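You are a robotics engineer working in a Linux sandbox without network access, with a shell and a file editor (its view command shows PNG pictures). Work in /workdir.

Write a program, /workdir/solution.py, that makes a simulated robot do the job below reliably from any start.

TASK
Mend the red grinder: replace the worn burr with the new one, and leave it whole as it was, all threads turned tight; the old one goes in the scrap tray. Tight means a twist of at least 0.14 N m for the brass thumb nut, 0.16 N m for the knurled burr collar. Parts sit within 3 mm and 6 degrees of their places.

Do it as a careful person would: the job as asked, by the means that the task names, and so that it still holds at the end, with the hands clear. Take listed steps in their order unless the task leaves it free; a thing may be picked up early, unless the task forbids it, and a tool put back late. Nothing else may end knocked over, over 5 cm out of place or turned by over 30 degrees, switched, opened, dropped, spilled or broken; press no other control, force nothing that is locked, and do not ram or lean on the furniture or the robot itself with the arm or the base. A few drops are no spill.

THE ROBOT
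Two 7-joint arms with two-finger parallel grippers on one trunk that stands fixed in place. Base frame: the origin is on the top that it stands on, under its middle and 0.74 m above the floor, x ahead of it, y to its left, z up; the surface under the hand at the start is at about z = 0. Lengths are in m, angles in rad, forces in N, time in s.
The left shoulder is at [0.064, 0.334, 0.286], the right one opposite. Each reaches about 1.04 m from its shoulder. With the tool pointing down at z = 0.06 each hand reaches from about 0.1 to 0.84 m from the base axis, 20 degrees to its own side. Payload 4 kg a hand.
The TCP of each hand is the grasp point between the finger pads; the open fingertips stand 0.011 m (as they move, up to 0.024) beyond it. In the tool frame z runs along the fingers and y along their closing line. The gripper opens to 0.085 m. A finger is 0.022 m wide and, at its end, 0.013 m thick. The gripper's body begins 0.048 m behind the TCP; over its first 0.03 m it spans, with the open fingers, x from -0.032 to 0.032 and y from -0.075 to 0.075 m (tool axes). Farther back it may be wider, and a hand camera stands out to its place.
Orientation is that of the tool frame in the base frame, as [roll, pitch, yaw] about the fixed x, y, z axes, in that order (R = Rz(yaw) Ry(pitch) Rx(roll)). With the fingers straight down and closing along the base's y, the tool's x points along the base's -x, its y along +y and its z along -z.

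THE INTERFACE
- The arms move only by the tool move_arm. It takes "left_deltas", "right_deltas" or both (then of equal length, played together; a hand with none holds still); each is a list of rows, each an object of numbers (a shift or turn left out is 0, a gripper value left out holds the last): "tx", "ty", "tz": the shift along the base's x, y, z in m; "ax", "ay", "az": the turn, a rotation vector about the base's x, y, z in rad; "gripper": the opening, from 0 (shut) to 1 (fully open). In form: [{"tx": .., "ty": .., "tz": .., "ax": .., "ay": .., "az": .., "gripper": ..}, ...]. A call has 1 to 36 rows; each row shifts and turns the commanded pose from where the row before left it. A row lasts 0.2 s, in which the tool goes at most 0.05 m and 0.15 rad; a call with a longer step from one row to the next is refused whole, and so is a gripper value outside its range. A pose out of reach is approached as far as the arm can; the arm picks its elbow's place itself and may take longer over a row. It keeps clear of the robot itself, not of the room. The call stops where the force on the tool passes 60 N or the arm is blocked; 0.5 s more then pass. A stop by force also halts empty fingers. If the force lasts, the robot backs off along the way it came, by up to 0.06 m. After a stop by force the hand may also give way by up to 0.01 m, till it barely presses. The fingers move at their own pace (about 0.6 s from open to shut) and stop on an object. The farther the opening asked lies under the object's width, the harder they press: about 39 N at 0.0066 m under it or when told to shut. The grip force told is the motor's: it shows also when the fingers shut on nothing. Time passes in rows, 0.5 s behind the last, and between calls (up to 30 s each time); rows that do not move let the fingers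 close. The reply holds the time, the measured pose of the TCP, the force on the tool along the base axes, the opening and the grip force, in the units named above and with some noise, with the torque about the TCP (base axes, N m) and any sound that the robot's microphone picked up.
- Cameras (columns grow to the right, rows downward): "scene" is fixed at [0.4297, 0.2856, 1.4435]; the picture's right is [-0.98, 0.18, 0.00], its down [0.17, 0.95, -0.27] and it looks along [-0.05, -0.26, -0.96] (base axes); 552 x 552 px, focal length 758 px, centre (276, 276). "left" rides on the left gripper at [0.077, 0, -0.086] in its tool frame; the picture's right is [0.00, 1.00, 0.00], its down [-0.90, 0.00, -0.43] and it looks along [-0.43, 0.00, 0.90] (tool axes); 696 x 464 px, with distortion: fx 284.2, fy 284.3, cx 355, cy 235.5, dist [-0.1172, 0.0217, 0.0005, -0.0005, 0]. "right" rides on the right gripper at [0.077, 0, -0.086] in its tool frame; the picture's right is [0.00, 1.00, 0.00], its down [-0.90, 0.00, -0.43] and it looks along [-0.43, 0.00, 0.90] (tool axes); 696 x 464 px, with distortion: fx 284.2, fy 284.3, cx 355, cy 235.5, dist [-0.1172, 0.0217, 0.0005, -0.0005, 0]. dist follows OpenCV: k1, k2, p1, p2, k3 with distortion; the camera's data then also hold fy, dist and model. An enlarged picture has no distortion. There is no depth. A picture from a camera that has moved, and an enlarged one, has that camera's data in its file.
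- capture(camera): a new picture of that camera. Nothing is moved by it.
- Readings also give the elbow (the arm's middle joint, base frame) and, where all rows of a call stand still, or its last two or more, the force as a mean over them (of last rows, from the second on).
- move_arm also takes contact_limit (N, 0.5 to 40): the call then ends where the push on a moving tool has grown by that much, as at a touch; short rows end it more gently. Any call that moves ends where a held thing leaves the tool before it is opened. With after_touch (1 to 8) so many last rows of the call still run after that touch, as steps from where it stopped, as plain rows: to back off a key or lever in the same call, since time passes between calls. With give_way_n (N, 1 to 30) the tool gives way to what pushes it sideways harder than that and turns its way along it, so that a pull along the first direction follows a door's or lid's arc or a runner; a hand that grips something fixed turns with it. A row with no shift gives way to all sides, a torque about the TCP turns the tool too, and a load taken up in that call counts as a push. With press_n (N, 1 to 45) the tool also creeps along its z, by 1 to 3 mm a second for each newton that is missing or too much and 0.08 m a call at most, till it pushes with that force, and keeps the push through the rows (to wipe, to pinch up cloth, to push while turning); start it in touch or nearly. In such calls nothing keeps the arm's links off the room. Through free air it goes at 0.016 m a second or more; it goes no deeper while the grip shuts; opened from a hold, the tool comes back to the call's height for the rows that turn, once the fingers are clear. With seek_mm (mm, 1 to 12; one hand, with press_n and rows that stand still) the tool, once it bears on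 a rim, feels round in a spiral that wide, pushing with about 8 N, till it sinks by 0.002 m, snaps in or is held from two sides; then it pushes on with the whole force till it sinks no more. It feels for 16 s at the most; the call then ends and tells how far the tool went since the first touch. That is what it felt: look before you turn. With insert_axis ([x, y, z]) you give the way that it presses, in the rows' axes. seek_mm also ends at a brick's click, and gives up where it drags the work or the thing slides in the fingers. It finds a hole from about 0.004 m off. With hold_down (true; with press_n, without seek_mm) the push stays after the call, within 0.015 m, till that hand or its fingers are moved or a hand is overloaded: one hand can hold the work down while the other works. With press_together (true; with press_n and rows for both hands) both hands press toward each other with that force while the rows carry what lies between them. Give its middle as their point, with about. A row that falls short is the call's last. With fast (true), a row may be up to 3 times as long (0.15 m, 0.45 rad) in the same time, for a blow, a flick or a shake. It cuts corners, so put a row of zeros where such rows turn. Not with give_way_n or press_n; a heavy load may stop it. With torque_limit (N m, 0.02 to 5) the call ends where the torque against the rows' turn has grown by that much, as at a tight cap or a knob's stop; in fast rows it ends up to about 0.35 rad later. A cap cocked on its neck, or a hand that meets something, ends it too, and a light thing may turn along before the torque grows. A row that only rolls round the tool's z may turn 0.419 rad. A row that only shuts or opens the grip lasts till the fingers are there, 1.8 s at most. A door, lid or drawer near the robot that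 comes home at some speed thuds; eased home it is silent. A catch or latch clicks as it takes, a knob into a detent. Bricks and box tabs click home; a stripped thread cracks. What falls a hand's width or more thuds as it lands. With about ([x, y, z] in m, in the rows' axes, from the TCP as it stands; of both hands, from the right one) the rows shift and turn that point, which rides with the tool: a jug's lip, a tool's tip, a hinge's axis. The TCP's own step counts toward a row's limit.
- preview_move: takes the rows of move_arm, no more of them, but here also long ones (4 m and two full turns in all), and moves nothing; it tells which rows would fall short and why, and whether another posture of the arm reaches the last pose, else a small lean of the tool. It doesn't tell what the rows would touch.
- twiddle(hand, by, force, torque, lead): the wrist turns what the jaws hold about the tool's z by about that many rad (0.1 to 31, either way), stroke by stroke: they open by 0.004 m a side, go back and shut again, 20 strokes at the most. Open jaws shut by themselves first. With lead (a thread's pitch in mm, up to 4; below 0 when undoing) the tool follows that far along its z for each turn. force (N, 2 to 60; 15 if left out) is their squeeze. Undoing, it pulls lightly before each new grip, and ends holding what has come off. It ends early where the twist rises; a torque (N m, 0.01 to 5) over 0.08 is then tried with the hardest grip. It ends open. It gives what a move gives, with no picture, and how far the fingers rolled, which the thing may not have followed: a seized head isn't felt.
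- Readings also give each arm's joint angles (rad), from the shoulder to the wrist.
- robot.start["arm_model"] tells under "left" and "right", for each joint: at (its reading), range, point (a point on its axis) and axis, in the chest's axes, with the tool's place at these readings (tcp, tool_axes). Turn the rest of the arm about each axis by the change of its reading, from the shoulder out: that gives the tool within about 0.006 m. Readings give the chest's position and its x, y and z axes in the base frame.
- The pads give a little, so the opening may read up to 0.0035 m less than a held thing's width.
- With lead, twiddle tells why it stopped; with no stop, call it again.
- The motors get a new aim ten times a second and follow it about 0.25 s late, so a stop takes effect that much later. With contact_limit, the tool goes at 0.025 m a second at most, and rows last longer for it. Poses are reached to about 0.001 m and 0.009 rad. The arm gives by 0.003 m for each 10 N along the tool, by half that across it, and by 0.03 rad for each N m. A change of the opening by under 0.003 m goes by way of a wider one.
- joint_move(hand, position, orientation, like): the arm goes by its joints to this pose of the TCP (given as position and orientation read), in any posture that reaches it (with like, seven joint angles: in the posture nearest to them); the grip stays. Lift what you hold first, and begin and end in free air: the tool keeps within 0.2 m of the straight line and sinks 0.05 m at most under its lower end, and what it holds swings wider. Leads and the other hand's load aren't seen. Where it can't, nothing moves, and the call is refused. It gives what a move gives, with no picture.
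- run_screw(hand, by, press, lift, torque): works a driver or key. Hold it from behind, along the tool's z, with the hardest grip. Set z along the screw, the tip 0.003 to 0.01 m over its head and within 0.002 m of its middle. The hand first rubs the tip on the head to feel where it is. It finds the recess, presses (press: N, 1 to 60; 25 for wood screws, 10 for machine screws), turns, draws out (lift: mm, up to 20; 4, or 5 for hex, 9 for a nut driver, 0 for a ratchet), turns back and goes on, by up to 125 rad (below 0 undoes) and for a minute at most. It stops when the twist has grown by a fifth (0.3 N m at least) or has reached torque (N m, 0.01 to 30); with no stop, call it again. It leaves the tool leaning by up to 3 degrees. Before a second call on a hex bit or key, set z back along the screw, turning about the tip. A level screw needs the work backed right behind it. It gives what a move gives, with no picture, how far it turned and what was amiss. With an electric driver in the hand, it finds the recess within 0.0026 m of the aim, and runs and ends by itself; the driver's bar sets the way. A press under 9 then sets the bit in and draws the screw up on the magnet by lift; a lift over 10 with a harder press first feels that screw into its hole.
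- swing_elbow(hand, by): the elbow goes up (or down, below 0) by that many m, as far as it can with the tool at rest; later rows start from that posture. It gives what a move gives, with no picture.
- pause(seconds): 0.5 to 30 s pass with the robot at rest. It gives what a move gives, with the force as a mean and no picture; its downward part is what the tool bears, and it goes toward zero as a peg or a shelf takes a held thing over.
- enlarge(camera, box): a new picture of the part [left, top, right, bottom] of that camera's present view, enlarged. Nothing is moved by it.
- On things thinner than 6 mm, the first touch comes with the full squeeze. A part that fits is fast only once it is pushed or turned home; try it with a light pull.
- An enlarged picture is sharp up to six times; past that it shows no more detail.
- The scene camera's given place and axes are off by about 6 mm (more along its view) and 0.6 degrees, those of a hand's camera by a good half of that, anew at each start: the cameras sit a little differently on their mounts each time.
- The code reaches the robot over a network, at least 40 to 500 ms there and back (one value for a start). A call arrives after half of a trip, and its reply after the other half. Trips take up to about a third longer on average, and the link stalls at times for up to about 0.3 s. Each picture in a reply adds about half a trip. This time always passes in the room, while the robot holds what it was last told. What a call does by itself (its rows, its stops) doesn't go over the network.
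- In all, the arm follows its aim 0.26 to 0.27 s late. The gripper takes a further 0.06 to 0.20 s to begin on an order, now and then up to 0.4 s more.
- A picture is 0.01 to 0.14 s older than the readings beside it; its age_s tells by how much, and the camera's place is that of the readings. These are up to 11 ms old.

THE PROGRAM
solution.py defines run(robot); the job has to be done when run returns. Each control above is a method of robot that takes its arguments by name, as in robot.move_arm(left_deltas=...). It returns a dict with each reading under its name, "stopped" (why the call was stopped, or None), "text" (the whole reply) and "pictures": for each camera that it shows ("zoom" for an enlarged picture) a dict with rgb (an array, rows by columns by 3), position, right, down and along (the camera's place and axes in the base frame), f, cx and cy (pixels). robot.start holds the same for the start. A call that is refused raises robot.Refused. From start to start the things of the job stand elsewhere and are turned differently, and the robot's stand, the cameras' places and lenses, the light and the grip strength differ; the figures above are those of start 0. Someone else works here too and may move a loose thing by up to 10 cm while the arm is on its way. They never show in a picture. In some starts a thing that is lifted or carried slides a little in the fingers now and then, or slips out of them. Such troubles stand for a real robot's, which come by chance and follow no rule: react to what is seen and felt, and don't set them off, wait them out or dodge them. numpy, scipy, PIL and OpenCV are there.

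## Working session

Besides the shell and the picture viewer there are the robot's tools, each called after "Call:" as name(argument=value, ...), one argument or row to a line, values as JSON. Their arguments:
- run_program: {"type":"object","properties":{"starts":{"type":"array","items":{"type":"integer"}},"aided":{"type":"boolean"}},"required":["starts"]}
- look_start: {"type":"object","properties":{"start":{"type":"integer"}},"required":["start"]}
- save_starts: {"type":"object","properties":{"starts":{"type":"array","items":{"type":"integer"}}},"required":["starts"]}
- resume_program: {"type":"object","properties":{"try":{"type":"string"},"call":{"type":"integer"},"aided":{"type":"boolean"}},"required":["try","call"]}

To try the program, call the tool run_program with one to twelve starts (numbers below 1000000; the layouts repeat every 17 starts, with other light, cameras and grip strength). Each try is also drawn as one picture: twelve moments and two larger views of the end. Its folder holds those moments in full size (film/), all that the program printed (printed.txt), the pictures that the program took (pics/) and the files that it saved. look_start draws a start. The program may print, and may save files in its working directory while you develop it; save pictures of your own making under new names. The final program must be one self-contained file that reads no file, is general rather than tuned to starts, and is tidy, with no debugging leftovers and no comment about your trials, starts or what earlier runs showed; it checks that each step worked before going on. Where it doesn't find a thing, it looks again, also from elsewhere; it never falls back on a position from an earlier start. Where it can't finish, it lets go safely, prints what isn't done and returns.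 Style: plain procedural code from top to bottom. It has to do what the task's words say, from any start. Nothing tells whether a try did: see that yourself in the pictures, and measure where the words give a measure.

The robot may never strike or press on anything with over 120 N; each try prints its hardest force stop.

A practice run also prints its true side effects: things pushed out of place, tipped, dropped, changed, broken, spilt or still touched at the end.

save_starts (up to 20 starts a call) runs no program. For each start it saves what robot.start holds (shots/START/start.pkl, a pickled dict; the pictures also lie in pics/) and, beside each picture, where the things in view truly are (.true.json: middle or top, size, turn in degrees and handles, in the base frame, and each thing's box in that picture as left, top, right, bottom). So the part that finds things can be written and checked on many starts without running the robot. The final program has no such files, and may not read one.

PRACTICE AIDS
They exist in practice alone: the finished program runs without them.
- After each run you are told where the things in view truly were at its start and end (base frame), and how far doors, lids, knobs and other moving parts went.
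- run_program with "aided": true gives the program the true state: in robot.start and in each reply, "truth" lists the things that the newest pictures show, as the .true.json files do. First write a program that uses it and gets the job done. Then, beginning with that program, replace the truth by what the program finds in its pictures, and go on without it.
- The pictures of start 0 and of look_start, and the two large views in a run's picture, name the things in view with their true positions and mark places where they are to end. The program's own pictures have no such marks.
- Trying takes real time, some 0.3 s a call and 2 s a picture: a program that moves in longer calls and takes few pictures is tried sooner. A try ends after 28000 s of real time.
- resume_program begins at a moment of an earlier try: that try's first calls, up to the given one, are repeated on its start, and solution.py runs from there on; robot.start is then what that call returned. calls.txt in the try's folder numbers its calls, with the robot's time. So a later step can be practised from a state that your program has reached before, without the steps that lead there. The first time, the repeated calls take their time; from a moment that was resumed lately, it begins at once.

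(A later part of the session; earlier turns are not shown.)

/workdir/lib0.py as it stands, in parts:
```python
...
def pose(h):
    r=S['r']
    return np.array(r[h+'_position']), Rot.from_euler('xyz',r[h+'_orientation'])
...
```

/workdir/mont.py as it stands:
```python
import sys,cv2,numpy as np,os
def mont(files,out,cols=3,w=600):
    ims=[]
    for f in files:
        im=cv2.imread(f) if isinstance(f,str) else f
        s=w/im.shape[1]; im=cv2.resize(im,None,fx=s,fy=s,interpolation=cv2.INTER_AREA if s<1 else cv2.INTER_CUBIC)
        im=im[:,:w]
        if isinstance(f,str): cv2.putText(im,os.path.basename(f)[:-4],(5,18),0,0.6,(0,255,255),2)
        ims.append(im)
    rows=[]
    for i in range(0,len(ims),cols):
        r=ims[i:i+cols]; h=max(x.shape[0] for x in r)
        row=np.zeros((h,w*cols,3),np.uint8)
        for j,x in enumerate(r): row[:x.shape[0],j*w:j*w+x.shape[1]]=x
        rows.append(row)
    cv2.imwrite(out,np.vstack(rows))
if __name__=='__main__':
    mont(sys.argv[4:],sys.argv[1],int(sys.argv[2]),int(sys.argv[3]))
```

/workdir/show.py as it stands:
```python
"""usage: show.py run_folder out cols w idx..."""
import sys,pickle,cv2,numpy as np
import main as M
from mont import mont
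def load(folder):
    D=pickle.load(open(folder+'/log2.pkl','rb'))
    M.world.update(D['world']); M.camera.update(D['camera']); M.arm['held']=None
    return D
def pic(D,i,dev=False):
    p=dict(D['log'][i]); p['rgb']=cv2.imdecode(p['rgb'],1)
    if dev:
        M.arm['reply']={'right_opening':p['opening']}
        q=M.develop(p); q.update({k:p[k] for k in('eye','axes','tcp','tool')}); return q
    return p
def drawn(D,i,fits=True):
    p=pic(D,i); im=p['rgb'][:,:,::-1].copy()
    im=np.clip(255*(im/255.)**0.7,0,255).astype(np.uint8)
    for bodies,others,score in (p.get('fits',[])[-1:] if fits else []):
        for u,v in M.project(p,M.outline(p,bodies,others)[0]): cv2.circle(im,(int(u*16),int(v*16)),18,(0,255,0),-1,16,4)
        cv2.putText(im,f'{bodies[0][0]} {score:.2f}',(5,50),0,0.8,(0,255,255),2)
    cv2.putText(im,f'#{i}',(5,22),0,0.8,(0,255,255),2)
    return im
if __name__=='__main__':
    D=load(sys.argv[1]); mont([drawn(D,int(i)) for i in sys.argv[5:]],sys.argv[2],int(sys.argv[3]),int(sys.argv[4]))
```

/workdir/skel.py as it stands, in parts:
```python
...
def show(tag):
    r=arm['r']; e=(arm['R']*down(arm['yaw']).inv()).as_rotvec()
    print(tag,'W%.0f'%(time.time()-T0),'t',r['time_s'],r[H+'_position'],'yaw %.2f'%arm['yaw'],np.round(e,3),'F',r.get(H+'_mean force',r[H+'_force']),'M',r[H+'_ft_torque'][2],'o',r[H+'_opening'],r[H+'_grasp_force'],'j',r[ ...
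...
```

Call:
run_program(
  starts=[17,18,19,20,21,22,23,24,25,26,27,28],
  aided=true,
)

```text
start 17: the program ran to its end; ended at 900 s after 443 calls; force stops 1, the hardest at 60 N; side effects: none; picture: runs/019_start17/film.png
truly, at the start (base frame, m): red grinder middle [0.478, -0.14, 0.093], turned 86.0 degrees; new burr middle [0.299, 0.038, 0.012], turned -159.0 degrees; bean funnel middle [0.446, -0.138, 0.223], turned 86.0 degrees; brass thumb nut middle [0.446, -0.138, 0.183], turned 86.0 degrees; knurled burr collar middle [0.446, -0.138, 0.173], turned 86.0 degrees; scrap top [0.156, 0.099, 0.004], turned 135.0 degrees
truly, at the end (base frame, m): red grinder middle [0.478, -0.139, 0.093], turned 86.0 degrees; new burr middle [0.447, -0.137, 0.164], turned -124.0 degrees; bean funnel middle [0.527, -0.31, 0.028], turned -71.0 degrees; brass thumb nut middle [0.446, -0.137, 0.183], turned 137.0 degrees; knurled burr collar middle [0.222, -0.149, 0.03], turned -54.0 degrees; worn burr middle [0.156, 0.103, 0.016], turned 89.0 degrees; scrap top [0.156, 0.099, 0.004], turned 135.0 degrees
The funnel slipped out of the fingers.
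DROP collar at [0.2764, -0.1558, 0.1308] call 150
The collar slipped out of the fingers.
DROP nut at [0.6187, -0.233, 0.1021] call 292
The nut slipped out of the fingers.
The nut slipped out of the fingers.
Stopped: the grinder does not show clearly. Not done: fit the collar, fit the funnel, check the worn burr
 443  897.1     withdraw [0.228, -0.1594, 0.3808] F [0.2, -0.1, -0.5] M -0.02 o 0.085 j7 -0.48 e 0.6847 stops so far: 1, the hardest at 60 N
 443  899.5  END minelbow 0.3892 wall 1243 mount [-1.976, -2.187, -7.633, -3.907, 1.737, 3.083] bias [0.759, -0.822, 0.0] [76.864, -0.209, -86.123] heading 0.0

start 18: the program ran to its end; ended at 1109 s after 572 calls; force stops 0; side effects: gr burr worn was dropped, not set down; picture: runs/019_start18/film.png
truly, at the start (base frame, m): red grinder middle [0.481, -0.116, 0.093], turned 146.0 degrees; new burr middle [0.277, -0.029, 0.012], turned 162.0 degrees; bean funnel middle [0.463, -0.142, 0.223], turned 146.0 degrees; knurled burr collar middle [0.463, -0.142, 0.173], turned 146.0 degrees; scrap top [0.191, 0.134, 0.004], turned 135.0 degrees; leaflet middle [0.478, -0.546, 0.133], turned 122.0 degrees
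truly, at the end (base frame, m): red grinder middle [0.48, -0.116, 0.093], turned 146.0 degrees; new burr middle [0.463, -0.142, 0.164], turned 161.0 degrees; bean funnel middle [0.463, -0.142, 0.223], turned -75.0 degrees; knurled burr collar middle [0.463, -0.142, 0.173], turned -100.0 degrees; worn burr middle [0.191, 0.136, 0.016], turned 156.0 degrees; scrap top [0.191, 0.134, 0.004], turned 135.0 degrees; scrap tray middle [0.191, 0.134, 0.014], turned 135.0 degrees
The collar slipped out of the fingers.
DROP worn burr at [0.1911, 0.1352, 0.152] call 183
The worn burr slipped out of the fingers.
DROP collar at [0.3776, -0.1511, 0.2102] call 319
The collar slipped out of the fingers.
DROP funnel at [0.4621, -0.1407, 0.2742] call 425
The funnel slipped out of the fingers.
The funnel slipped out of the fingers.
The funnel slipped out of the fingers.
The grinder is mended, and the worn burr is in the scrap tray.
 570 1104.6  > withdraw
 572 1109.2  END minelbow 0.4181 wall 1571 mount [-0.823, 0.583, 5.735, -1.374, 5.281, 1.213] bias [0.862, 0.075, 0.0] [76.755, -0.031, -86.087] heading 57.00000000000001

start 19: the program ran to its end; ended at 653 s after 249 calls; force stops 0; side effects: none; picture: runs/019_start19/film.png
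truly, at the start (base frame, m): red grinder middle [0.344, -0.179, 0.093], turned 85.0 degrees; new burr middle [0.262, 0.192, 0.012], turned 51.0 degrees; bean funnel middle [0.313, -0.176, 0.223], turned 85.0 degrees; brass thumb nut middle [0.313, -0.176, 0.183], turned 85.0 degrees; knurled burr collar middle [0.313, -0.176, 0.173], turned 85.0 degrees; scrap top [0.12, 0.134, 0.004], turned 135.0 degrees; leaflet middle [0.3, -0.559, 0.133], turned 140.0 degrees
truly, at the end (base frame, m): red grinder middle [0.344, -0.179, 0.093], turned 85.0 degrees; new burr middle [0.262, 0.192, 0.012], turned 51.0 degrees; bean funnel middle [0.41, -0.02, 0.028], turned 84.0 degrees; brass thumb nut middle [0.313, -0.176, 0.183], turned 85.0 degrees; knurled burr collar middle [0.377, -0.237, 0.049], turned 142.0 degrees; worn burr middle [0.313, -0.176, 0.164], turned 85.0 degrees; scrap top [0.12, 0.134, 0.004], turned 135.0 degrees
DROP collar at [0.3426, -0.2106, 0.2605] call 96
The collar slipped out of the fingers.
Stopped: the collar was not found. Not done: take off the collar, take off the nut, take off the worn burr, fit the new burr, fit the nut, fit the collar, fit the funnel, check the worn burr
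 247  637.5  > withdraw
 249  652.6  END minelbow 0.4176 wall 1016 mount [1.48, 1.012, 2.478, 1.23, -5.658, 4.93] bias [0.551, -0.434, 0.0] [76.87, 0.116, -86.154] heading 354.0

start 20: the program ran to its end; ended at 796 s after 519 calls; force stops 0; side effects: none; picture: runs/019_start20/film.png
truly, at the start (base frame, m): red grinder middle [0.461, -0.253, 0.093], turned 91.0 degrees; new burr middle [0.369, -0.053, 0.012], turned 69.0 degrees; bean funnel middle [0.43, -0.253, 0.223], turned 91.0 degrees; brass thumb nut middle [0.43, -0.253, 0.183], turned 91.0 degrees; knurled burr collar middle [0.43, -0.253, 0.173], turned 91.0 degrees; scrap top [0.191, 0.064, 0.004], turned 135.0 degrees
truly, at the end (base frame, m): red grinder middle [0.46, -0.255, 0.093], turned 92.0 degrees; new burr middle [0.428, -0.256, 0.164], turned 69.0 degrees; bean funnel middle [0.545, -0.435, 0.028], turned -61.0 degrees; brass thumb nut middle [0.631, -0.477, 0.01], turned -120.0 degrees; knurled burr collar middle [0.49, -0.099, 0.033], turned -156.0 degrees; worn burr middle [0.192, 0.065, 0.016], turned 94.0 degrees; scrap top [0.191, 0.064, 0.004], turned 135.0 degrees; leaflet middle [0.341, -0.534, 0.133], turned 121.0 degrees
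DROP funnel at [0.5313, -0.4203, 0.0672] call 47
The funnel slipped out of the fingers.
DROP nut at [0.6294, -0.3183, 0.1011] call 222
The nut slipped out of the fingers.
The nut slipped out of the fingers.
Stopped: there is no room to set the nut down. Not done: fit the nut, fit the collar, fit the funnel, check the worn burr
 519  793.7     withdraw [0.6372, -0.4822, 0.2063] F [-0.6, -0.5, 0.7] M 0.0 o 0.0852 j7 0.061 e 0.448 right hand out of reach, approached as far as the arm can: row 5 (row 5: joint 6 at its end (1 is
 519  796.0  END minelbow 0.3926 wall 1123 mount [-2.27, 0.615, -3.415, 3.529, -5.3, -0.36] bias [0.819, 0.499, 0.0] [76.725, 0.01, -86.242] heading 0.0

start 21: the program ran to its end; ended at 992 s after 502 calls; force stops 0; side effects: gr burr worn was dropped, not set down; picture: runs/019_start21/film.png
truly, at the start (base frame, m): red grinder middle [0.52, -0.142, 0.093], turned 134.0 degrees; new burr middle [0.434, -0.049, 0.012], turned 15.0 degrees; bean funnel middle [0.497, -0.164, 0.223], turned 134.0 degrees; brass thumb nut middle [0.497, -0.164, 0.183], turned 134.0 degrees; knurled burr collar middle [0.497, -0.164, 0.173], turned 134.0 degrees; scrap top [0.294, -0.007, 0.004], turned -60.0 degrees; leaflet middle [0.375, -0.519, 0.133], turned 149.0 degrees
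truly, at the end (base frame, m): red grinder middle [0.52, -0.142, 0.093], turned 135.0 degrees; new burr middle [0.498, -0.165, 0.164], turned -89.0 degrees; bean funnel middle [0.498, -0.164, 0.223], turned -147.0 degrees; brass thumb nut middle [0.497, -0.165, 0.183], turned -124.0 degrees; knurled burr collar middle [0.497, -0.165, 0.173], turned 124.0 degrees; worn burr middle [0.294, -0.002, 0.016], turned 126.0 degrees; scrap top [0.294, -0.007, 0.004], turned -60.0 degrees; scrap tray middle [0.294, -0.007, 0.014], turned -60.0 degrees
DROP funnel at [0.6103, -0.2799, 0.1494] call 44
The funnel slipped out of the fingers.
DROP collar at [0.3849, -0.2021, 0.1713] call 170
The collar slipped out of the fingers.
DROP worn burr at [0.2933, -0.0044, 0.0831] call 316
The worn burr slipped out of the fingers.
The grinder is mended, and the worn burr is in the scrap tray.
 500  986.8  > withdraw
 502  991.7  END minelbow 0.3992 wall 1386 mount [-2.841, 1.916, 1.312, 4.335, -3.952, 2.086] bias [0.772, -0.66, 0.0] [76.837, -0.063, -86.182] heading 45.0

start 22: the program ran to its end; ended at 1257 s after 606 calls; force stops 0; side effects: none; picture: runs/019_start22/film.png
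truly, at the start (base frame, m): red grinder middle [0.499, -0.257, 0.093], turned 131.0 degrees; new burr middle [0.291, -0.078, 0.012], turned 137.0 degrees; bean funnel middle [0.476, -0.278, 0.223], turned 131.0 degrees; brass thumb nut middle [0.476, -0.278, 0.183], turned 131.0 degrees; knurled burr collar middle [0.476, -0.278, 0.173], turned 131.0 degrees; scrap top [0.191, 0.064, 0.004], turned 135.0 degrees; leaflet middle [0.363, -0.545, 0.133], turned 141.0 degrees
truly, at the end (base frame, m): red grinder middle [0.498, -0.257, 0.093], turned 132.0 degrees; new burr middle [0.475, -0.278, 0.164], turned 137.0 degrees; bean funnel middle [0.474, -0.278, 0.223], turned 114.0 degrees; brass thumb nut middle [0.475, -0.278, 0.183], turned -47.0 degrees; knurled burr collar middle [0.475, -0.278, 0.173], turned -11.0 degrees; worn burr middle [0.19, 0.068, 0.016], turned 127.0 degrees; scrap top [0.191, 0.064, 0.004], turned 135.0 degrees; scrap tray middle [0.191, 0.064, 0.014], turned 135.0 degrees
DROP funnel at [0.6074, -0.354, 0.17] call 43
The funnel slipped out of the fingers.
DROP nut at [0.3809, -0.2564, 0.18] call 216
The nut slipped out of the fingers.
DROP worn burr at [0.4515, -0.2521, 0.2241] call 363
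The worn burr slipped out of the fingers.
The grinder is mended, and the worn burr is in the scrap tray.
 604 1252.2  > withdraw
 606 1257.2  END minelbow 0.225 wall 1671 mount [1.826, 3.344, 2.344, -0.612, 0.133, 9.497] bias [0.964, -0.769, 0.0] [76.881, -0.067, -86.175] heading 42.0

start 23: the program ran to its end; ended at 1167 s after 567 calls; force stops 0; side effects: none; picture: runs/019_start23/film.png
truly, at the start (base frame, m): red grinder middle [0.366, -0.065, 0.093], turned 133.0 degrees; new burr middle [0.261, 0.046, 0.012], turned 61.0 degrees; bean funnel middle [0.343, -0.087, 0.223], turned 133.0 degrees; brass thumb nut middle [0.343, -0.087, 0.183], turned 133.0 degrees; knurled burr collar middle [0.343, -0.087, 0.173], turned 133.0 degrees; scrap top [0.18, 0.15, 0.004], turned -136.0 degrees
truly, at the end (base frame, m): red grinder middle [0.365, -0.066, 0.093], turned 133.0 degrees; new burr middle [0.342, -0.087, 0.164], turned -17.0 degrees; bean funnel middle [0.342, -0.088, 0.223], turned 132.0 degrees; knurled burr collar middle [0.342, -0.087, 0.173], turned -10.0 degrees; worn burr middle [0.178, 0.151, 0.018], turned -128.0 degrees; scrap top [0.18, 0.15, 0.004], turned -136.0 degrees; scrap tray middle [0.18, 0.15, 0.014], turned -136.0 degrees
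DROP collar at [0.3305, -0.2603, 0.0771] call 96
DROP worn burr at [0.3141, -0.0478, 0.2238] call 195
The worn burr slipped out of the fingers.
DROP nut at [0.2963, -0.079, 0.2104] call 307
The nut slipped out of the fingers.
The grinder is mended, and the worn burr is in the scrap tray.
 565 1160.2  > withdraw
 567 1166.7  END minelbow 0.3107 wall 1558 mount [0.721, 1.366, 3.196, -0.308, -8.811, 1.133] bias [-0.519, -0.432, 0.0] [76.812, 0.012, -86.24] heading 45.0

start 24: the program ran to its end; ended at 1032 s after 540 calls; force stops 0; side effects: none; picture: runs/019_start24/film.png
truly, at the start (base frame, m): red grinder middle [0.349, -0.146, 0.093], turned 115.0 degrees; new burr middle [0.341, 0.059, 0.012], turned -152.0 degrees; bean funnel middle [0.32, -0.16, 0.223], turned 115.0 degrees; brass thumb nut middle [0.32, -0.16, 0.183], turned 115.0 degrees; knurled burr collar middle [0.32, -0.16, 0.173], turned 115.0 degrees; scrap top [0.12, 0.064, 0.004], turned 135.0 degrees; leaflet middle [0.396, -0.542, 0.133], turned 142.0 degrees
truly, at the end (base frame, m): red grinder middle [0.348, -0.146, 0.093], turned 116.0 degrees; new burr middle [0.319, -0.16, 0.164], turned -152.0 degrees; bean funnel middle [0.32, -0.16, 0.223], turned 95.0 degrees; brass thumb nut middle [0.32, -0.16, 0.183], turned -168.0 degrees; knurled burr collar middle [0.32, -0.16, 0.173], turned -75.0 degrees; worn burr middle [0.122, 0.066, 0.016], turned 119.0 degrees; scrap top [0.12, 0.064, 0.004], turned 135.0 degrees; scrap tray middle [0.12, 0.064, 0.014], turned 135.0 degrees
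DROP funnel at [0.4503, -0.278, 0.0681] call 47
The funnel slipped out of the fingers.
DROP collar at [0.4176, -0.2039, 0.2091] call 166
The collar slipped out of the fingers.
The grinder is mended, and the worn burr is in the scrap tray.
 538 1028.1  > withdraw
 540 1032.1  END minelbow 0.4118 wall 1430 mount [1.259, 1.883, 1.997, -7.778, 7.77, -2.346] bias [-0.631, 0.517, 0.0] [76.822, -0.012, -86.141] heading 27.0

start 25: the program ran to its end; ended at 933 s after 537 calls; force stops 0; side effects: none; picture: runs/019_start25/film.png
truly, at the start (base frame, m): red grinder middle [0.514, -0.182, 0.093], turned 122.0 degrees; new burr middle [0.407, 0.082, 0.012], turned 104.0 degrees; bean funnel middle [0.487, -0.198, 0.223], turned 122.0 degrees; brass thumb nut middle [0.487, -0.198, 0.183], turned 122.0 degrees; knurled burr collar middle [0.487, -0.198, 0.173], turned 122.0 degrees; scrap top [0.296, -0.004, 0.004], turned -120.0 degrees
truly, at the end (base frame, m): red grinder middle [0.513, -0.182, 0.093], turned 123.0 degrees; new burr middle [0.486, -0.199, 0.164], turned 89.0 degrees; bean funnel middle [0.487, -0.199, 0.223], turned 172.0 degrees; brass thumb nut middle [0.486, -0.199, 0.183], turned -173.0 degrees; knurled burr collar middle [0.486, -0.199, 0.173], turned -20.0 degrees; worn burr middle [0.302, -0.012, 0.016], turned 33.0 degrees; scrap top [0.296, -0.004, 0.004], turned -120.0 degrees; scrap tray middle [0.296, -0.004, 0.014], turned -120.0 degrees
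DROP funnel at [0.5703, -0.3426, 0.1074] call 46
The funnel slipped out of the fingers.
DROP worn burr at [0.2928, -0.0004, 0.0826] call 198
The worn burr slipped out of the fingers.
DROP new burr at [0.4667, -0.1351, 0.1949] call 228
The new burr slipped out of the fingers.
The grinder is mended, and the worn burr is in the scrap tray.
 535  928.8  > withdraw
 537  933.1  END minelbow 0.3921 wall 1299 mount [0.142, -1.071, -2.716, 0.955, -7.512, 1.414] bias [-0.893, -0.549, 0.0] [76.816, -0.071, -86.094] heading 33.0

start 26: the program ran to its end; ended at 1152 s after 488 calls; force stops 0; side effects: gr nut on the floor; picture: runs/019_start26/film.png
truly, at the start (base frame, m): red grinder middle [0.358, -0.2, 0.093], turned 122.0 degrees; new burr middle [0.324, -0.052, 0.012], turned -19.0 degrees; bean funnel middle [0.332, -0.216, 0.223], turned 122.0 degrees; brass thumb nut middle [0.332, -0.216, 0.183], turned 122.0 degrees; knurled burr collar middle [0.332, -0.216, 0.173], turned 122.0 degrees; scrap top [0.212, 0.156, 0.004], turned 138.0 degrees; leaflet middle [0.362, -0.548, 0.133], turned 128.0 degrees
truly, at the end (base frame, m): red grinder middle [0.359, -0.2, 0.093], turned 122.0 degrees; new burr middle [0.332, -0.217, 0.164], turned -53.0 degrees; bean funnel middle [0.191, -0.119, 0.028], turned 122.0 degrees; brass thumb nut middle [0.877, 0.269, -0.732], turned 144.0 degrees; knurled burr collar middle [0.545, -0.302, 0.033], turned -87.0 degrees; worn burr middle [0.212, 0.155, 0.016], turned 129.0 degrees; scrap top [0.211, 0.158, 0.004], turned 141.0 degrees
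DROP collar at [0.3926, -0.2601, 0.2091] call 93
The collar slipped out of the fingers.
DROP nut at [0.3672, -0.1863, 0.2245] call 343
The nut slipped out of the fingers.
Stopped: the nut was not found. Not done: fit the nut, fit the collar, fit the funnel, check the worn burr
 486 1141.4  > withdraw
 488 1151.5  END minelbow 0.4286 wall 1516 mount [3.23, -0.419, 9.662, 3.419, 0.847, -2.677] bias [0.719, 0.557, 0.0] [76.826, 0.002, -86.118] heading 33.0

start 27: the program ran to its end; ended at 1219 s after 652 calls; force stops 0; side effects: gr burr worn was dropped, not set down; picture: runs/019_start27/film.png
truly, at the start (base frame, m): red grinder middle [0.486, -0.117, 0.093], turned 108.0 degrees; new burr middle [0.339, 0.123, 0.012], turned 30.0 degrees; bean funnel middle [0.456, -0.127, 0.223], turned 108.0 degrees; brass thumb nut middle [0.456, -0.127, 0.183], turned 108.0 degrees; knurled burr collar middle [0.456, -0.127, 0.173], turned 108.0 degrees; scrap top [0.191, 0.064, 0.004], turned 135.0 degrees
truly, at the end (base frame, m): red grinder middle [0.485, -0.119, 0.093], turned 110.0 degrees; new burr middle [0.456, -0.13, 0.164], turned 15.0 degrees; bean funnel middle [0.455, -0.13, 0.223], turned -167.0 degrees; brass thumb nut middle [0.456, -0.13, 0.183], turned -111.0 degrees; knurled burr collar middle [0.456, -0.13, 0.173], turned -35.0 degrees; worn burr middle [0.192, 0.066, 0.016], turned 121.0 degrees; scrap top [0.191, 0.064, 0.004], turned 135.0 degrees; scrap tray middle [0.191, 0.064, 0.014], turned 135.0 degrees
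DROP funnel at [0.5084, -0.28, 0.1504] call 46
The funnel slipped out of the fingers.
DROP worn burr at [0.1908, 0.0632, 0.1515] call 194
The worn burr slipped out of the fingers.
DROP new burr at [0.4129, -0.0338, 0.1636] call 223
The new burr slipped out of the fingers.
DROP nut at [0.5188, -0.1616, 0.1855] call 280
The nut slipped out of the fingers.
The grinder is mended, and the worn burr is in the scrap tray.
 650 1215.2  > withdraw
 652 1219.4  END minelbow 0.4053 wall 1680 mount [0.356, -0.686, 2.329, -0.989, 5.969, -3.974] bias [-0.44, 0.879, 0.0] [76.886, -0.017, -86.19] heading 18.0

start 28: the program ran to its end; ended at 1012 s after 555 calls; force stops 0; side effects: none; picture: runs/019_start28/film.png
truly, at the start (base frame, m): red grinder middle [0.344, -0.183, 0.093], turned 114.0 degrees; new burr middle [0.132, 0.176, 0.012], turned -8.0 degrees; bean funnel middle [0.316, -0.196, 0.223], turned 114.0 degrees; knurled burr collar middle [0.316, -0.196, 0.173], turned 114.0 degrees; scrap top [0.305, 0.066, 0.004], turned 177.0 degrees; leaflet middle [0.342, -0.611, 0.133], turned 132.0 degrees; scrap tray middle [0.305, 0.066, 0.014], turned 177.0 degrees
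truly, at the end (base frame, m): red grinder middle [0.343, -0.185, 0.093], turned 114.0 degrees; bean funnel middle [0.314, -0.197, 0.223], turned 128.0 degrees; knurled burr collar middle [0.315, -0.197, 0.173], turned -15.0 degrees; worn burr middle [0.302, 0.069, 0.016], turned 158.0 degrees; scrap top [0.306, 0.066, 0.004], turned 177.0 degrees; scrap tray middle [0.306, 0.066, 0.014], turned 177.0 degrees
DROP collar at [0.5274, -0.2433, 0.1028] call 99
The collar slipped out of the fingers.
DROP new burr at [0.1892, 0.052, 0.1036] call 226
The new burr slipped out of the fingers.
DROP funnel at [0.3614, -0.2474, 0.2693] call 449
The funnel slipped out of the fingers.
The grinder is mended, and the worn burr is in the scrap tray.
 553 1007.3  > withdraw
 555 1011.9  END minelbow 0.4297 wall 1440 mount [0.497, 0.079, -1.959, 2.208, 0.243, -2.383] bias [0.478, -0.656, 0.0] [76.752, -0.007, -86.244] heading 27.0
```

```bash
cd /workdir && cat > lg.sh <<'E'
#!/bin/bash
# lg.sh folder fromcall tocall
awk -v a=$2 -v b=$3 '{ if ($1+0>=a && $1+0<=b) p=1; else if ($1 ~ /^[0-9]+$/) p=0; if (p) print }' $1/out.txt | grep -vE "comes_free|screw_down \[|unscrew \[| < find|> find|< search|< examine|> choose_grip|> free_spot|> examine |  preview" | sed -E 's/ +/ /g; s/the commanded pose.*//; s/hardest press.*//; s/stops so far.*//; s/stopped in row ([0-9]+) \(right hand\): the force on the tool changed by as much as was asked;/TOUCH\1/; s/^ ([0-9]+) [0-9.]+ /\1 /; s/ M [-0-9.]+//; s/ j7 [-0-9.]+//; s/ [0-9.]+s$//' | cut -c1-${4:-150}
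E
./lg.sh runs/019_start17 380 445
```

```text
397 < screw_down True
399 see_axis #65 0.65 <grinder [446.6, -137.1, 0.2] t0>
400 examine_axis #66 0.80 <nut [446.7, -137.1, 176.0] t0> err [-0.4, -0.1, 0.5] t0
400 > fit collar
403 examine #67 0.74 <collar [300.3, -153.6, 0.0] t0> err [0.3, 0.3, 0.0] t0
403 > pick <collar [300.3, -153.6, 0.0] t0>
404 < choose_grip [-2.1, 0.0, 0.0]
407 pick #68 0.79 <collar [300.2, -153.4, 0.1] t0> err [0.2, 0.5, 0.1] t0
409 close_on [0.3, -0.1533, 0.0545] F [0.4, 0.2, 0.3] o 0.0768 e 0.6
411 > seat collar
414 see_axis #69 0.10 <grinder [438.0, -131.5, 0.1] t0>
418 see_axis #71 0.80 <grinder [446.8, -136.5, 0.1] t0>
421 see_axis #72 0.10 <grinder [439.2, -133.6, -0.0] t0>
424 see_axis #74 0.79 <grinder [447.0, -136.4, 0.2] t0>
426 see_axis #75 0.14 <grinder [436.3, -137.0, -0.0] t0>
429 see_axis #77 0.80 <grinder [446.8, -136.5, 0.1] t0>
Stopped: the grinder does not show clearly. Not done: fit the collar, fit the funnel, check the worn burr
429 > withdraw
429 > park
430 < free_spot [[0.23, -0.16, 0.0],-2.400]
431 travel [0.2293, -0.1576, 0.0808] F [0.3, 0.8, -0.3] o 0.0586 e 0.6637 
431 > go_home
432 go_home [0.2294, -0.1588, 0.3701] F [0.2, 1.4, -2.8] o 0.0586 e 0.6841 
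434 go_home [0.3805, -0.2003, 0.449] F [0.0, -0.2, -2.6] o 0.0586 e 0.6408 
435 travel [0.2307, -0.1601, 0.0783] F [0.6, -0.9, 10.0] o 0.0586 e 0.6626 
436 settle [0.2303, -0.1598, 0.078] F [0.1, -4.4, 18.4] o 0.0586 e 0.662 
437 settle [0.2276, -0.1627, 0.0753] F [-2.2, -7.7, 19.5] o 0.0586 e 0.6637 
438 settle [0.229, -0.1607, 0.0757] F [-2.7, -9.2, 21.7] o 0.0586 e 0.6624 
439 set_down [0.229, -0.1602, 0.0752] F [-0.4, 0.2, -2.0] o 0.0586 e 0.664 
440 set_opening [0.2291, -0.1602, 0.0755] F [-0.11, 0.0, -0.93] o 0.0743 e 0.664 
441 back_off [0.2297, -0.161, 0.1359] F [0.5, -0.2, 0.2] o 0.0743 e 0.6863 
442 set_opening [0.2296, -0.1608, 0.1357] F [0.05, -0.03, 0.02] o 0.085 e 0.688 
443 withdraw [0.228, -0.1594, 0.3808] F [0.2, -0.1, -0.5] o 0.085 e 0.6847 
443 END minelbow 0.3892 wall 1243 mount [-1.976, -2.187, -7.633, -3.907, 1.737, 3.083] bias [0.759, -0.822, 0.0] [76.864, -0.209, -86.123] heading 0.0
```

```bash
cd /workdir && ./lg.sh runs/019_start19 96 150; echo; ./lg.sh runs/019_start20 222 330 | head -70
```

```text
100 examine_axis #19 0.07 <collar [311.3, -175.2, 151.9] t1> err [-66.0, 61.2, 135.9] t178
100 > search collar
100 > examine_top collar
104 examine_top #21 0.17 <collar [274.1, -140.2, 196.3] t96> err [-70.5, 92.0, 143.7] t178
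104 > changed_places collar
113 < changed_places [[0.368, -0.003, 0.0], [0.383, -0.273, 0.0], [-0.115, -0.173, 0.0]]
117 examine #26 0.16 <collar [406.6, -6.4, 66.0] t179> err [29.6, 231.2, -16.0] t178
120 examine #27 0.47 <collar [375.8, -242.4, 0.1] t3> err [-1.0, -3.5, -15.9] t178
123 examine #28 0.30 <collar [375.3, -236.1, 0.4] t2> err [-2.9, 0.5, -15.6] t178
123 examine #28 0.52 <collar [377.5, -237.4, 81.6] t179> err [-0.2, -0.1, -0.3] t178
125 travel [-0.1149, -0.1737, 0.1487] F [0.1, -0.4, 1.1] o 0.0852 e 0.4176
126 examine #29 0.11 <collar [-171.8, -152.3, 30.0] t90> err [-534.5, 55.0, -19.0] t178
142 swing e [-0.182, -0.4394, 0.6143] [-0.1154, -0.1739, 0.1486] None
144 examine #30 0.29 <collar [140.1, 92.5, 33.7] t89> err [-258.4, 354.5, -15.0] t178
148 examine #31 0.19 <collar [140.0, 92.2, 34.0] t90> err [-258.3, 354.4, -14.9] t178
148 examine #31 0.30 <collar [74.7, 169.4, 45.5] t109> err [-281.3, 383.3, -14.3] t178

224 > search nut
224 > changed_places nut
235 < changed_places [[0.5, -0.428, 0.0], [0.615, -0.313, 0.0], [0.44, -0.093, 0.0], [0.528, -0.395, 0.0], [0.495, -0.145, 0.0], [0.478, -0.05, 0.0]]
239 examine #33 0.13 <nut [506.6, -432.7, -0.0] t0> err [-112.4, -120.7, -0.5] t0
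243 examine #34 0.79 <nut [619.2, -312.3, 0.0] t0> err [0.2, -0.3, -0.5] t0
243 > remove worn burr
246 see_axis #35 0.74 <grinder [428.8, -256.0, 0.1] t0>
247 examine_axis #36 0.90 <worn burr [427.8, -256.2, 150.7] t1> err [-1.0, -1.1, -1.3] t0
247 > take_off <worn burr [427.8, -256.2, 150.7] t1>
251 close_on [0.4279, -0.2565, 0.1768] F [0.5, -0.3, -0.5] o 0.0498 e 0.6248
256 > scrap
260 set_down [0.1919, 0.0655, 0.0284] F [-0.4, 0.2, 0.5] o 0.0332 e 0.5631 TOUCH12 
265 examine #38 0.80 <worn burr [191.7, 64.9, 4.1] t0> err [-0.2, -0.0, 0.1] t0
265 > fit new burr
269 examine #39 0.85 <new burr [368.8, -53.0, 0.0] t0> err [-0.2, 0.0, 0.0] t0
269 > pick <new burr [368.8, -53.0, 0.0] t0>
270 < choose_grip [-2.4, 0.0, 0.0]
274 pick #40 0.86 <new burr [369.0, -52.8, 0.0] t0> err [-0.0, 0.2, 0.0] t0
276 close_on [0.3682, -0.0522, 0.0254] F [0.5, -0.2, 0.2] o 0.0495 e 0.559
280 > seat new burr
282 see_axis #41 0.75 <grinder [429.0, -256.1, 0.1] t0>
283 see_held #42 0.74 <new burr [428.5, -254.2, 204.9] t1> err [0.4, -0.1, -0.1] t0
284 seat [0.4293, -0.2539, 0.2114] F [0.4, 0.6, -1.8] o 0.034 e 0.6399
289 seat [0.4287, -0.2562, 0.1889] F [-1.2, 2.8, -2.4] o 0.034 e 0.6363 TOUCH20 
290 see_held #43 0.74 <new burr [429.3, -256.0, 166.3] t0> err [0.2, 0.1, 1.3] t0
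291 seat [0.4284, -0.2557, 0.1755] F [-1.12, 1.65, 3.27] o 0.034 e 0.6352 the right tool went since the first touch: [-0.0004, 0.0004, 0.0001] stopped
292 see_held #44 0.67 <new burr [428.2, -256.6, 151.6] t1> err [0.1, -0.4, -0.4] t0
292 < seat True
296 see_axis #45 0.64 <grinder [428.7, -256.3, 0.1] t0>
297 examine_axis #46 0.80 <new burr [428.2, -256.2, 151.6] t0> err [0.2, -0.2, -0.4] t0
297 > fit nut
300 examine #47 0.80 <nut [619.4, -312.0, 0.1] t1> err [0.3, -0.0, -0.4] t0
300 > pick <nut [619.4, -312.0, 0.1] t1>
301 < choose_grip [-2.7, 0.0, 0.0]
304 pick #48 0.76 <nut [619.3, -311.9, 0.1] t1> err [0.3, -0.0, -0.4] t0
306 close_on [0.6196, -0.3119, 0.0261] F [-0.6, 0.1, 0.9] o 0.0371 e 0.4876
308 > seat nut
309 travel [0.5718, -0.2977, 0.1046] F [0.1, -0.2, 1.8] o 0.0001 e 0.5359 stopped in row 8 (right hand): the held thing left the tool; 
The nut slipped out of the fingers.
310 > search nut
310 > changed_places nut
320 < changed_places [[0.628, -0.475, 0.0], [0.5, -0.43, 0.0], [0.44, -0.093, 0.0], [0.493, -0.145, 0.0]]
324 examine #53 0.55 <nut [629.6, -483.7, 5.5] t52> err [1.8, -0.7, 0.0] t90
328 examine #54 0.43 <nut [639.0, -484.1, 10.6] t91> err [1.5, -2.4, 0.4] t90
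328 examine #54 0.53 <nut [633.0, -478.0, 0.9] t9> err [1.0, -0.6, -1.7] t90
```

```bash
cd /workdir && grep -n "force\b.*60\|60 N" runs/019_start17/out.txt | head -2 | cut -c1-300; ./lg.sh runs/019_start17 409 414 250;  ./lg.sh runs/019_start20 330 520 | awk 'NR<45'; python3 - <<'E'
import show
from mont import mont
D=show.load('runs/019_start17'); D2=show.load('runs/019_start19'); D3=show.load('runs/019_start20')
ims=[show.drawn(D,i) for i in (68,69,72)]+[show.drawn(D2,i) for i in (27,28)]+[show.drawn(D3,i) for i in (53,54,55)]
mont(ims,'v/a.png',4,450)
E
```

```text
279: 431  871.0      travel [0.2293, -0.1576, 0.0808] F [0.3, 0.8, -0.3] M -0.02 o 0.0586 j7 -0.843 e 0.6637 stops so far: 1, the hardest at 60 N stopped in row 18 (right hand): the force on the tool passed its limit at 60 N (the readings are from after the stop); the commanded pose is
281: 432  878.6       go_home [0.2294, -0.1588, 0.3701] F [0.2, 1.4, -2.8] M 0.0 o 0.0586 j7 -0.438 e 0.6841 stops so far: 1, the hardest at 60 N
409 close_on [0.3, -0.1533, 0.0545] F [0.4, 0.2, 0.3] o 0.0768 e 0.6
411 > seat collar
414 see_axis #69 0.10 <grinder [438.0, -131.5, 0.1] t0>
332 examine #55 0.18 <nut [500.8, -436.8, 10.4] t90> err [-122.7, 41.6, 0.4] t90
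335 examine #56 0.00 <nut [468.1, -105.4, 10.4] t90> err [-168.2, 377.9, 0.4] t90
339 examine #57 0.00 <nut [473.4, -125.9, 10.4] t90> err [-155.7, 344.8, 0.4] t90
343 examine #58 0.32 <nut [188.8, 65.8, 9.4] t52> err [-442.5, 549.7, 4.0] t90
346 examine #59 0.18 <nut [177.5, 123.3, 9.5] t53> err [-449.7, 596.7, 4.0] t90
346 examine #59 0.23 <nut [187.0, 125.9, 13.7] t99> err [-449.3, 598.7, 2.5] t90
350 examine #60 0.39 <nut [476.6, -270.8, 24.2] t89> err [-153.1, 199.8, 14.4] t90
353 examine #61 0.25 <nut [536.8, -229.6, 24.2] t88> err [-99.3, 242.9, 14.4] t90
353 examine #61 0.22 <nut [540.9, -233.3, 24.5] t81> err [-96.3, 240.7, 15.7] t90
356 glimpses #63 0.59 <nut [625.6, -474.3, 10.4] t90> err [0.8, -0.4, 0.4] t90
359 examine #64 0.64 <nut [628.6, -483.5, 5.4] t52> err [1.5, -1.0, -0.0] t90
362 examine #65 0.49 <nut [638.6, -484.4, 10.7] t92> err [1.3, -2.5, 0.5] t90
362 examine #65 0.59 <nut [633.7, -478.9, 0.8] t15> err [0.7, -0.5, -2.0] t90
362 > pick <nut [633.7, -478.9, 0.8] t15>
363 < choose_grip [-3.354, -0.349, 0.0]
365 travel [0.636, -0.4788, 0.0978] F [0.0, -0.7, 0.3] o 0.0367 e 0.4455
366 swing e [0.4204, -0.4611, 0.4671] [0.6364, -0.4787, 0.0977] None
367 travel [0.6379, -0.4779, 0.0653] F [-0.5, -0.2, -0.5] o 0.0367 e 0.4191
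368 pick #66 0.38 <nut [633.7, -477.6, 0.7] t15> err [0.7, 0.6, -2.1] t90
369 pick [0.638, -0.4765, 0.0651] F [0.3, -0.3, 0.0] o 0.0367 e 0.42
370 close_on [0.6377, -0.477, 0.0253] F [0.2, -0.2, 1.1] o 0.0367 e 0.4051
371 settle [0.6371, -0.4784, 0.0274] F [0.4, 0.3, 0.1] o 0.0367 e 0.4042
372 settle [0.6371, -0.4784, 0.0273] F [-0.4, -1.0, 0.6] o 0.0367 e 0.4045
373 settle [0.6378, -0.4792, 0.0272] F [0.2, -0.3, 0.4] o 0.0367 e 0.4008
374 set_opening [0.6377, -0.4792, 0.027] F [-0.03, 0.09, 0.08] o 0.022 e 0.4008
375 pick [0.6381, -0.4799, 0.047] F [-1.1, 0.3, -0.1] o 0.022 e 0.4118
375 > park
Stopped: there is no room to set the nut down. Not done: fit the nut, fit the collar, fit the funnel, check the worn burr
445 > withdraw
445 > park
516 withdraw [0.6377, -0.4789, 0.0266] F [-1.2, 0.3, 0.0] o 0.022 e 0.4028 TOUCH7 
517 set_opening [0.6386, -0.4787, 0.0268] F [0.1, 0.07, 0.21] o 0.0852 e 0.4038
518 swing e [0.4446, -0.4542, 0.4038] [0.6386, -0.4787, 0.0269] None
519 withdraw [0.6372, -0.4822, 0.2063] F [-0.6, -0.5, 0.7] o 0.0852 e 0.448 right hand out of reach, approached as far as the arm can: row 5 (row 5: j
519 END minelbow 0.3926 wall 1123 mount [-2.27, 0.615, -3.415, 3.529, -5.3, -0.36] bias [0.819, 0.499, 0.0] [76.725, 0.01, -86.242] heading 0.0
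```

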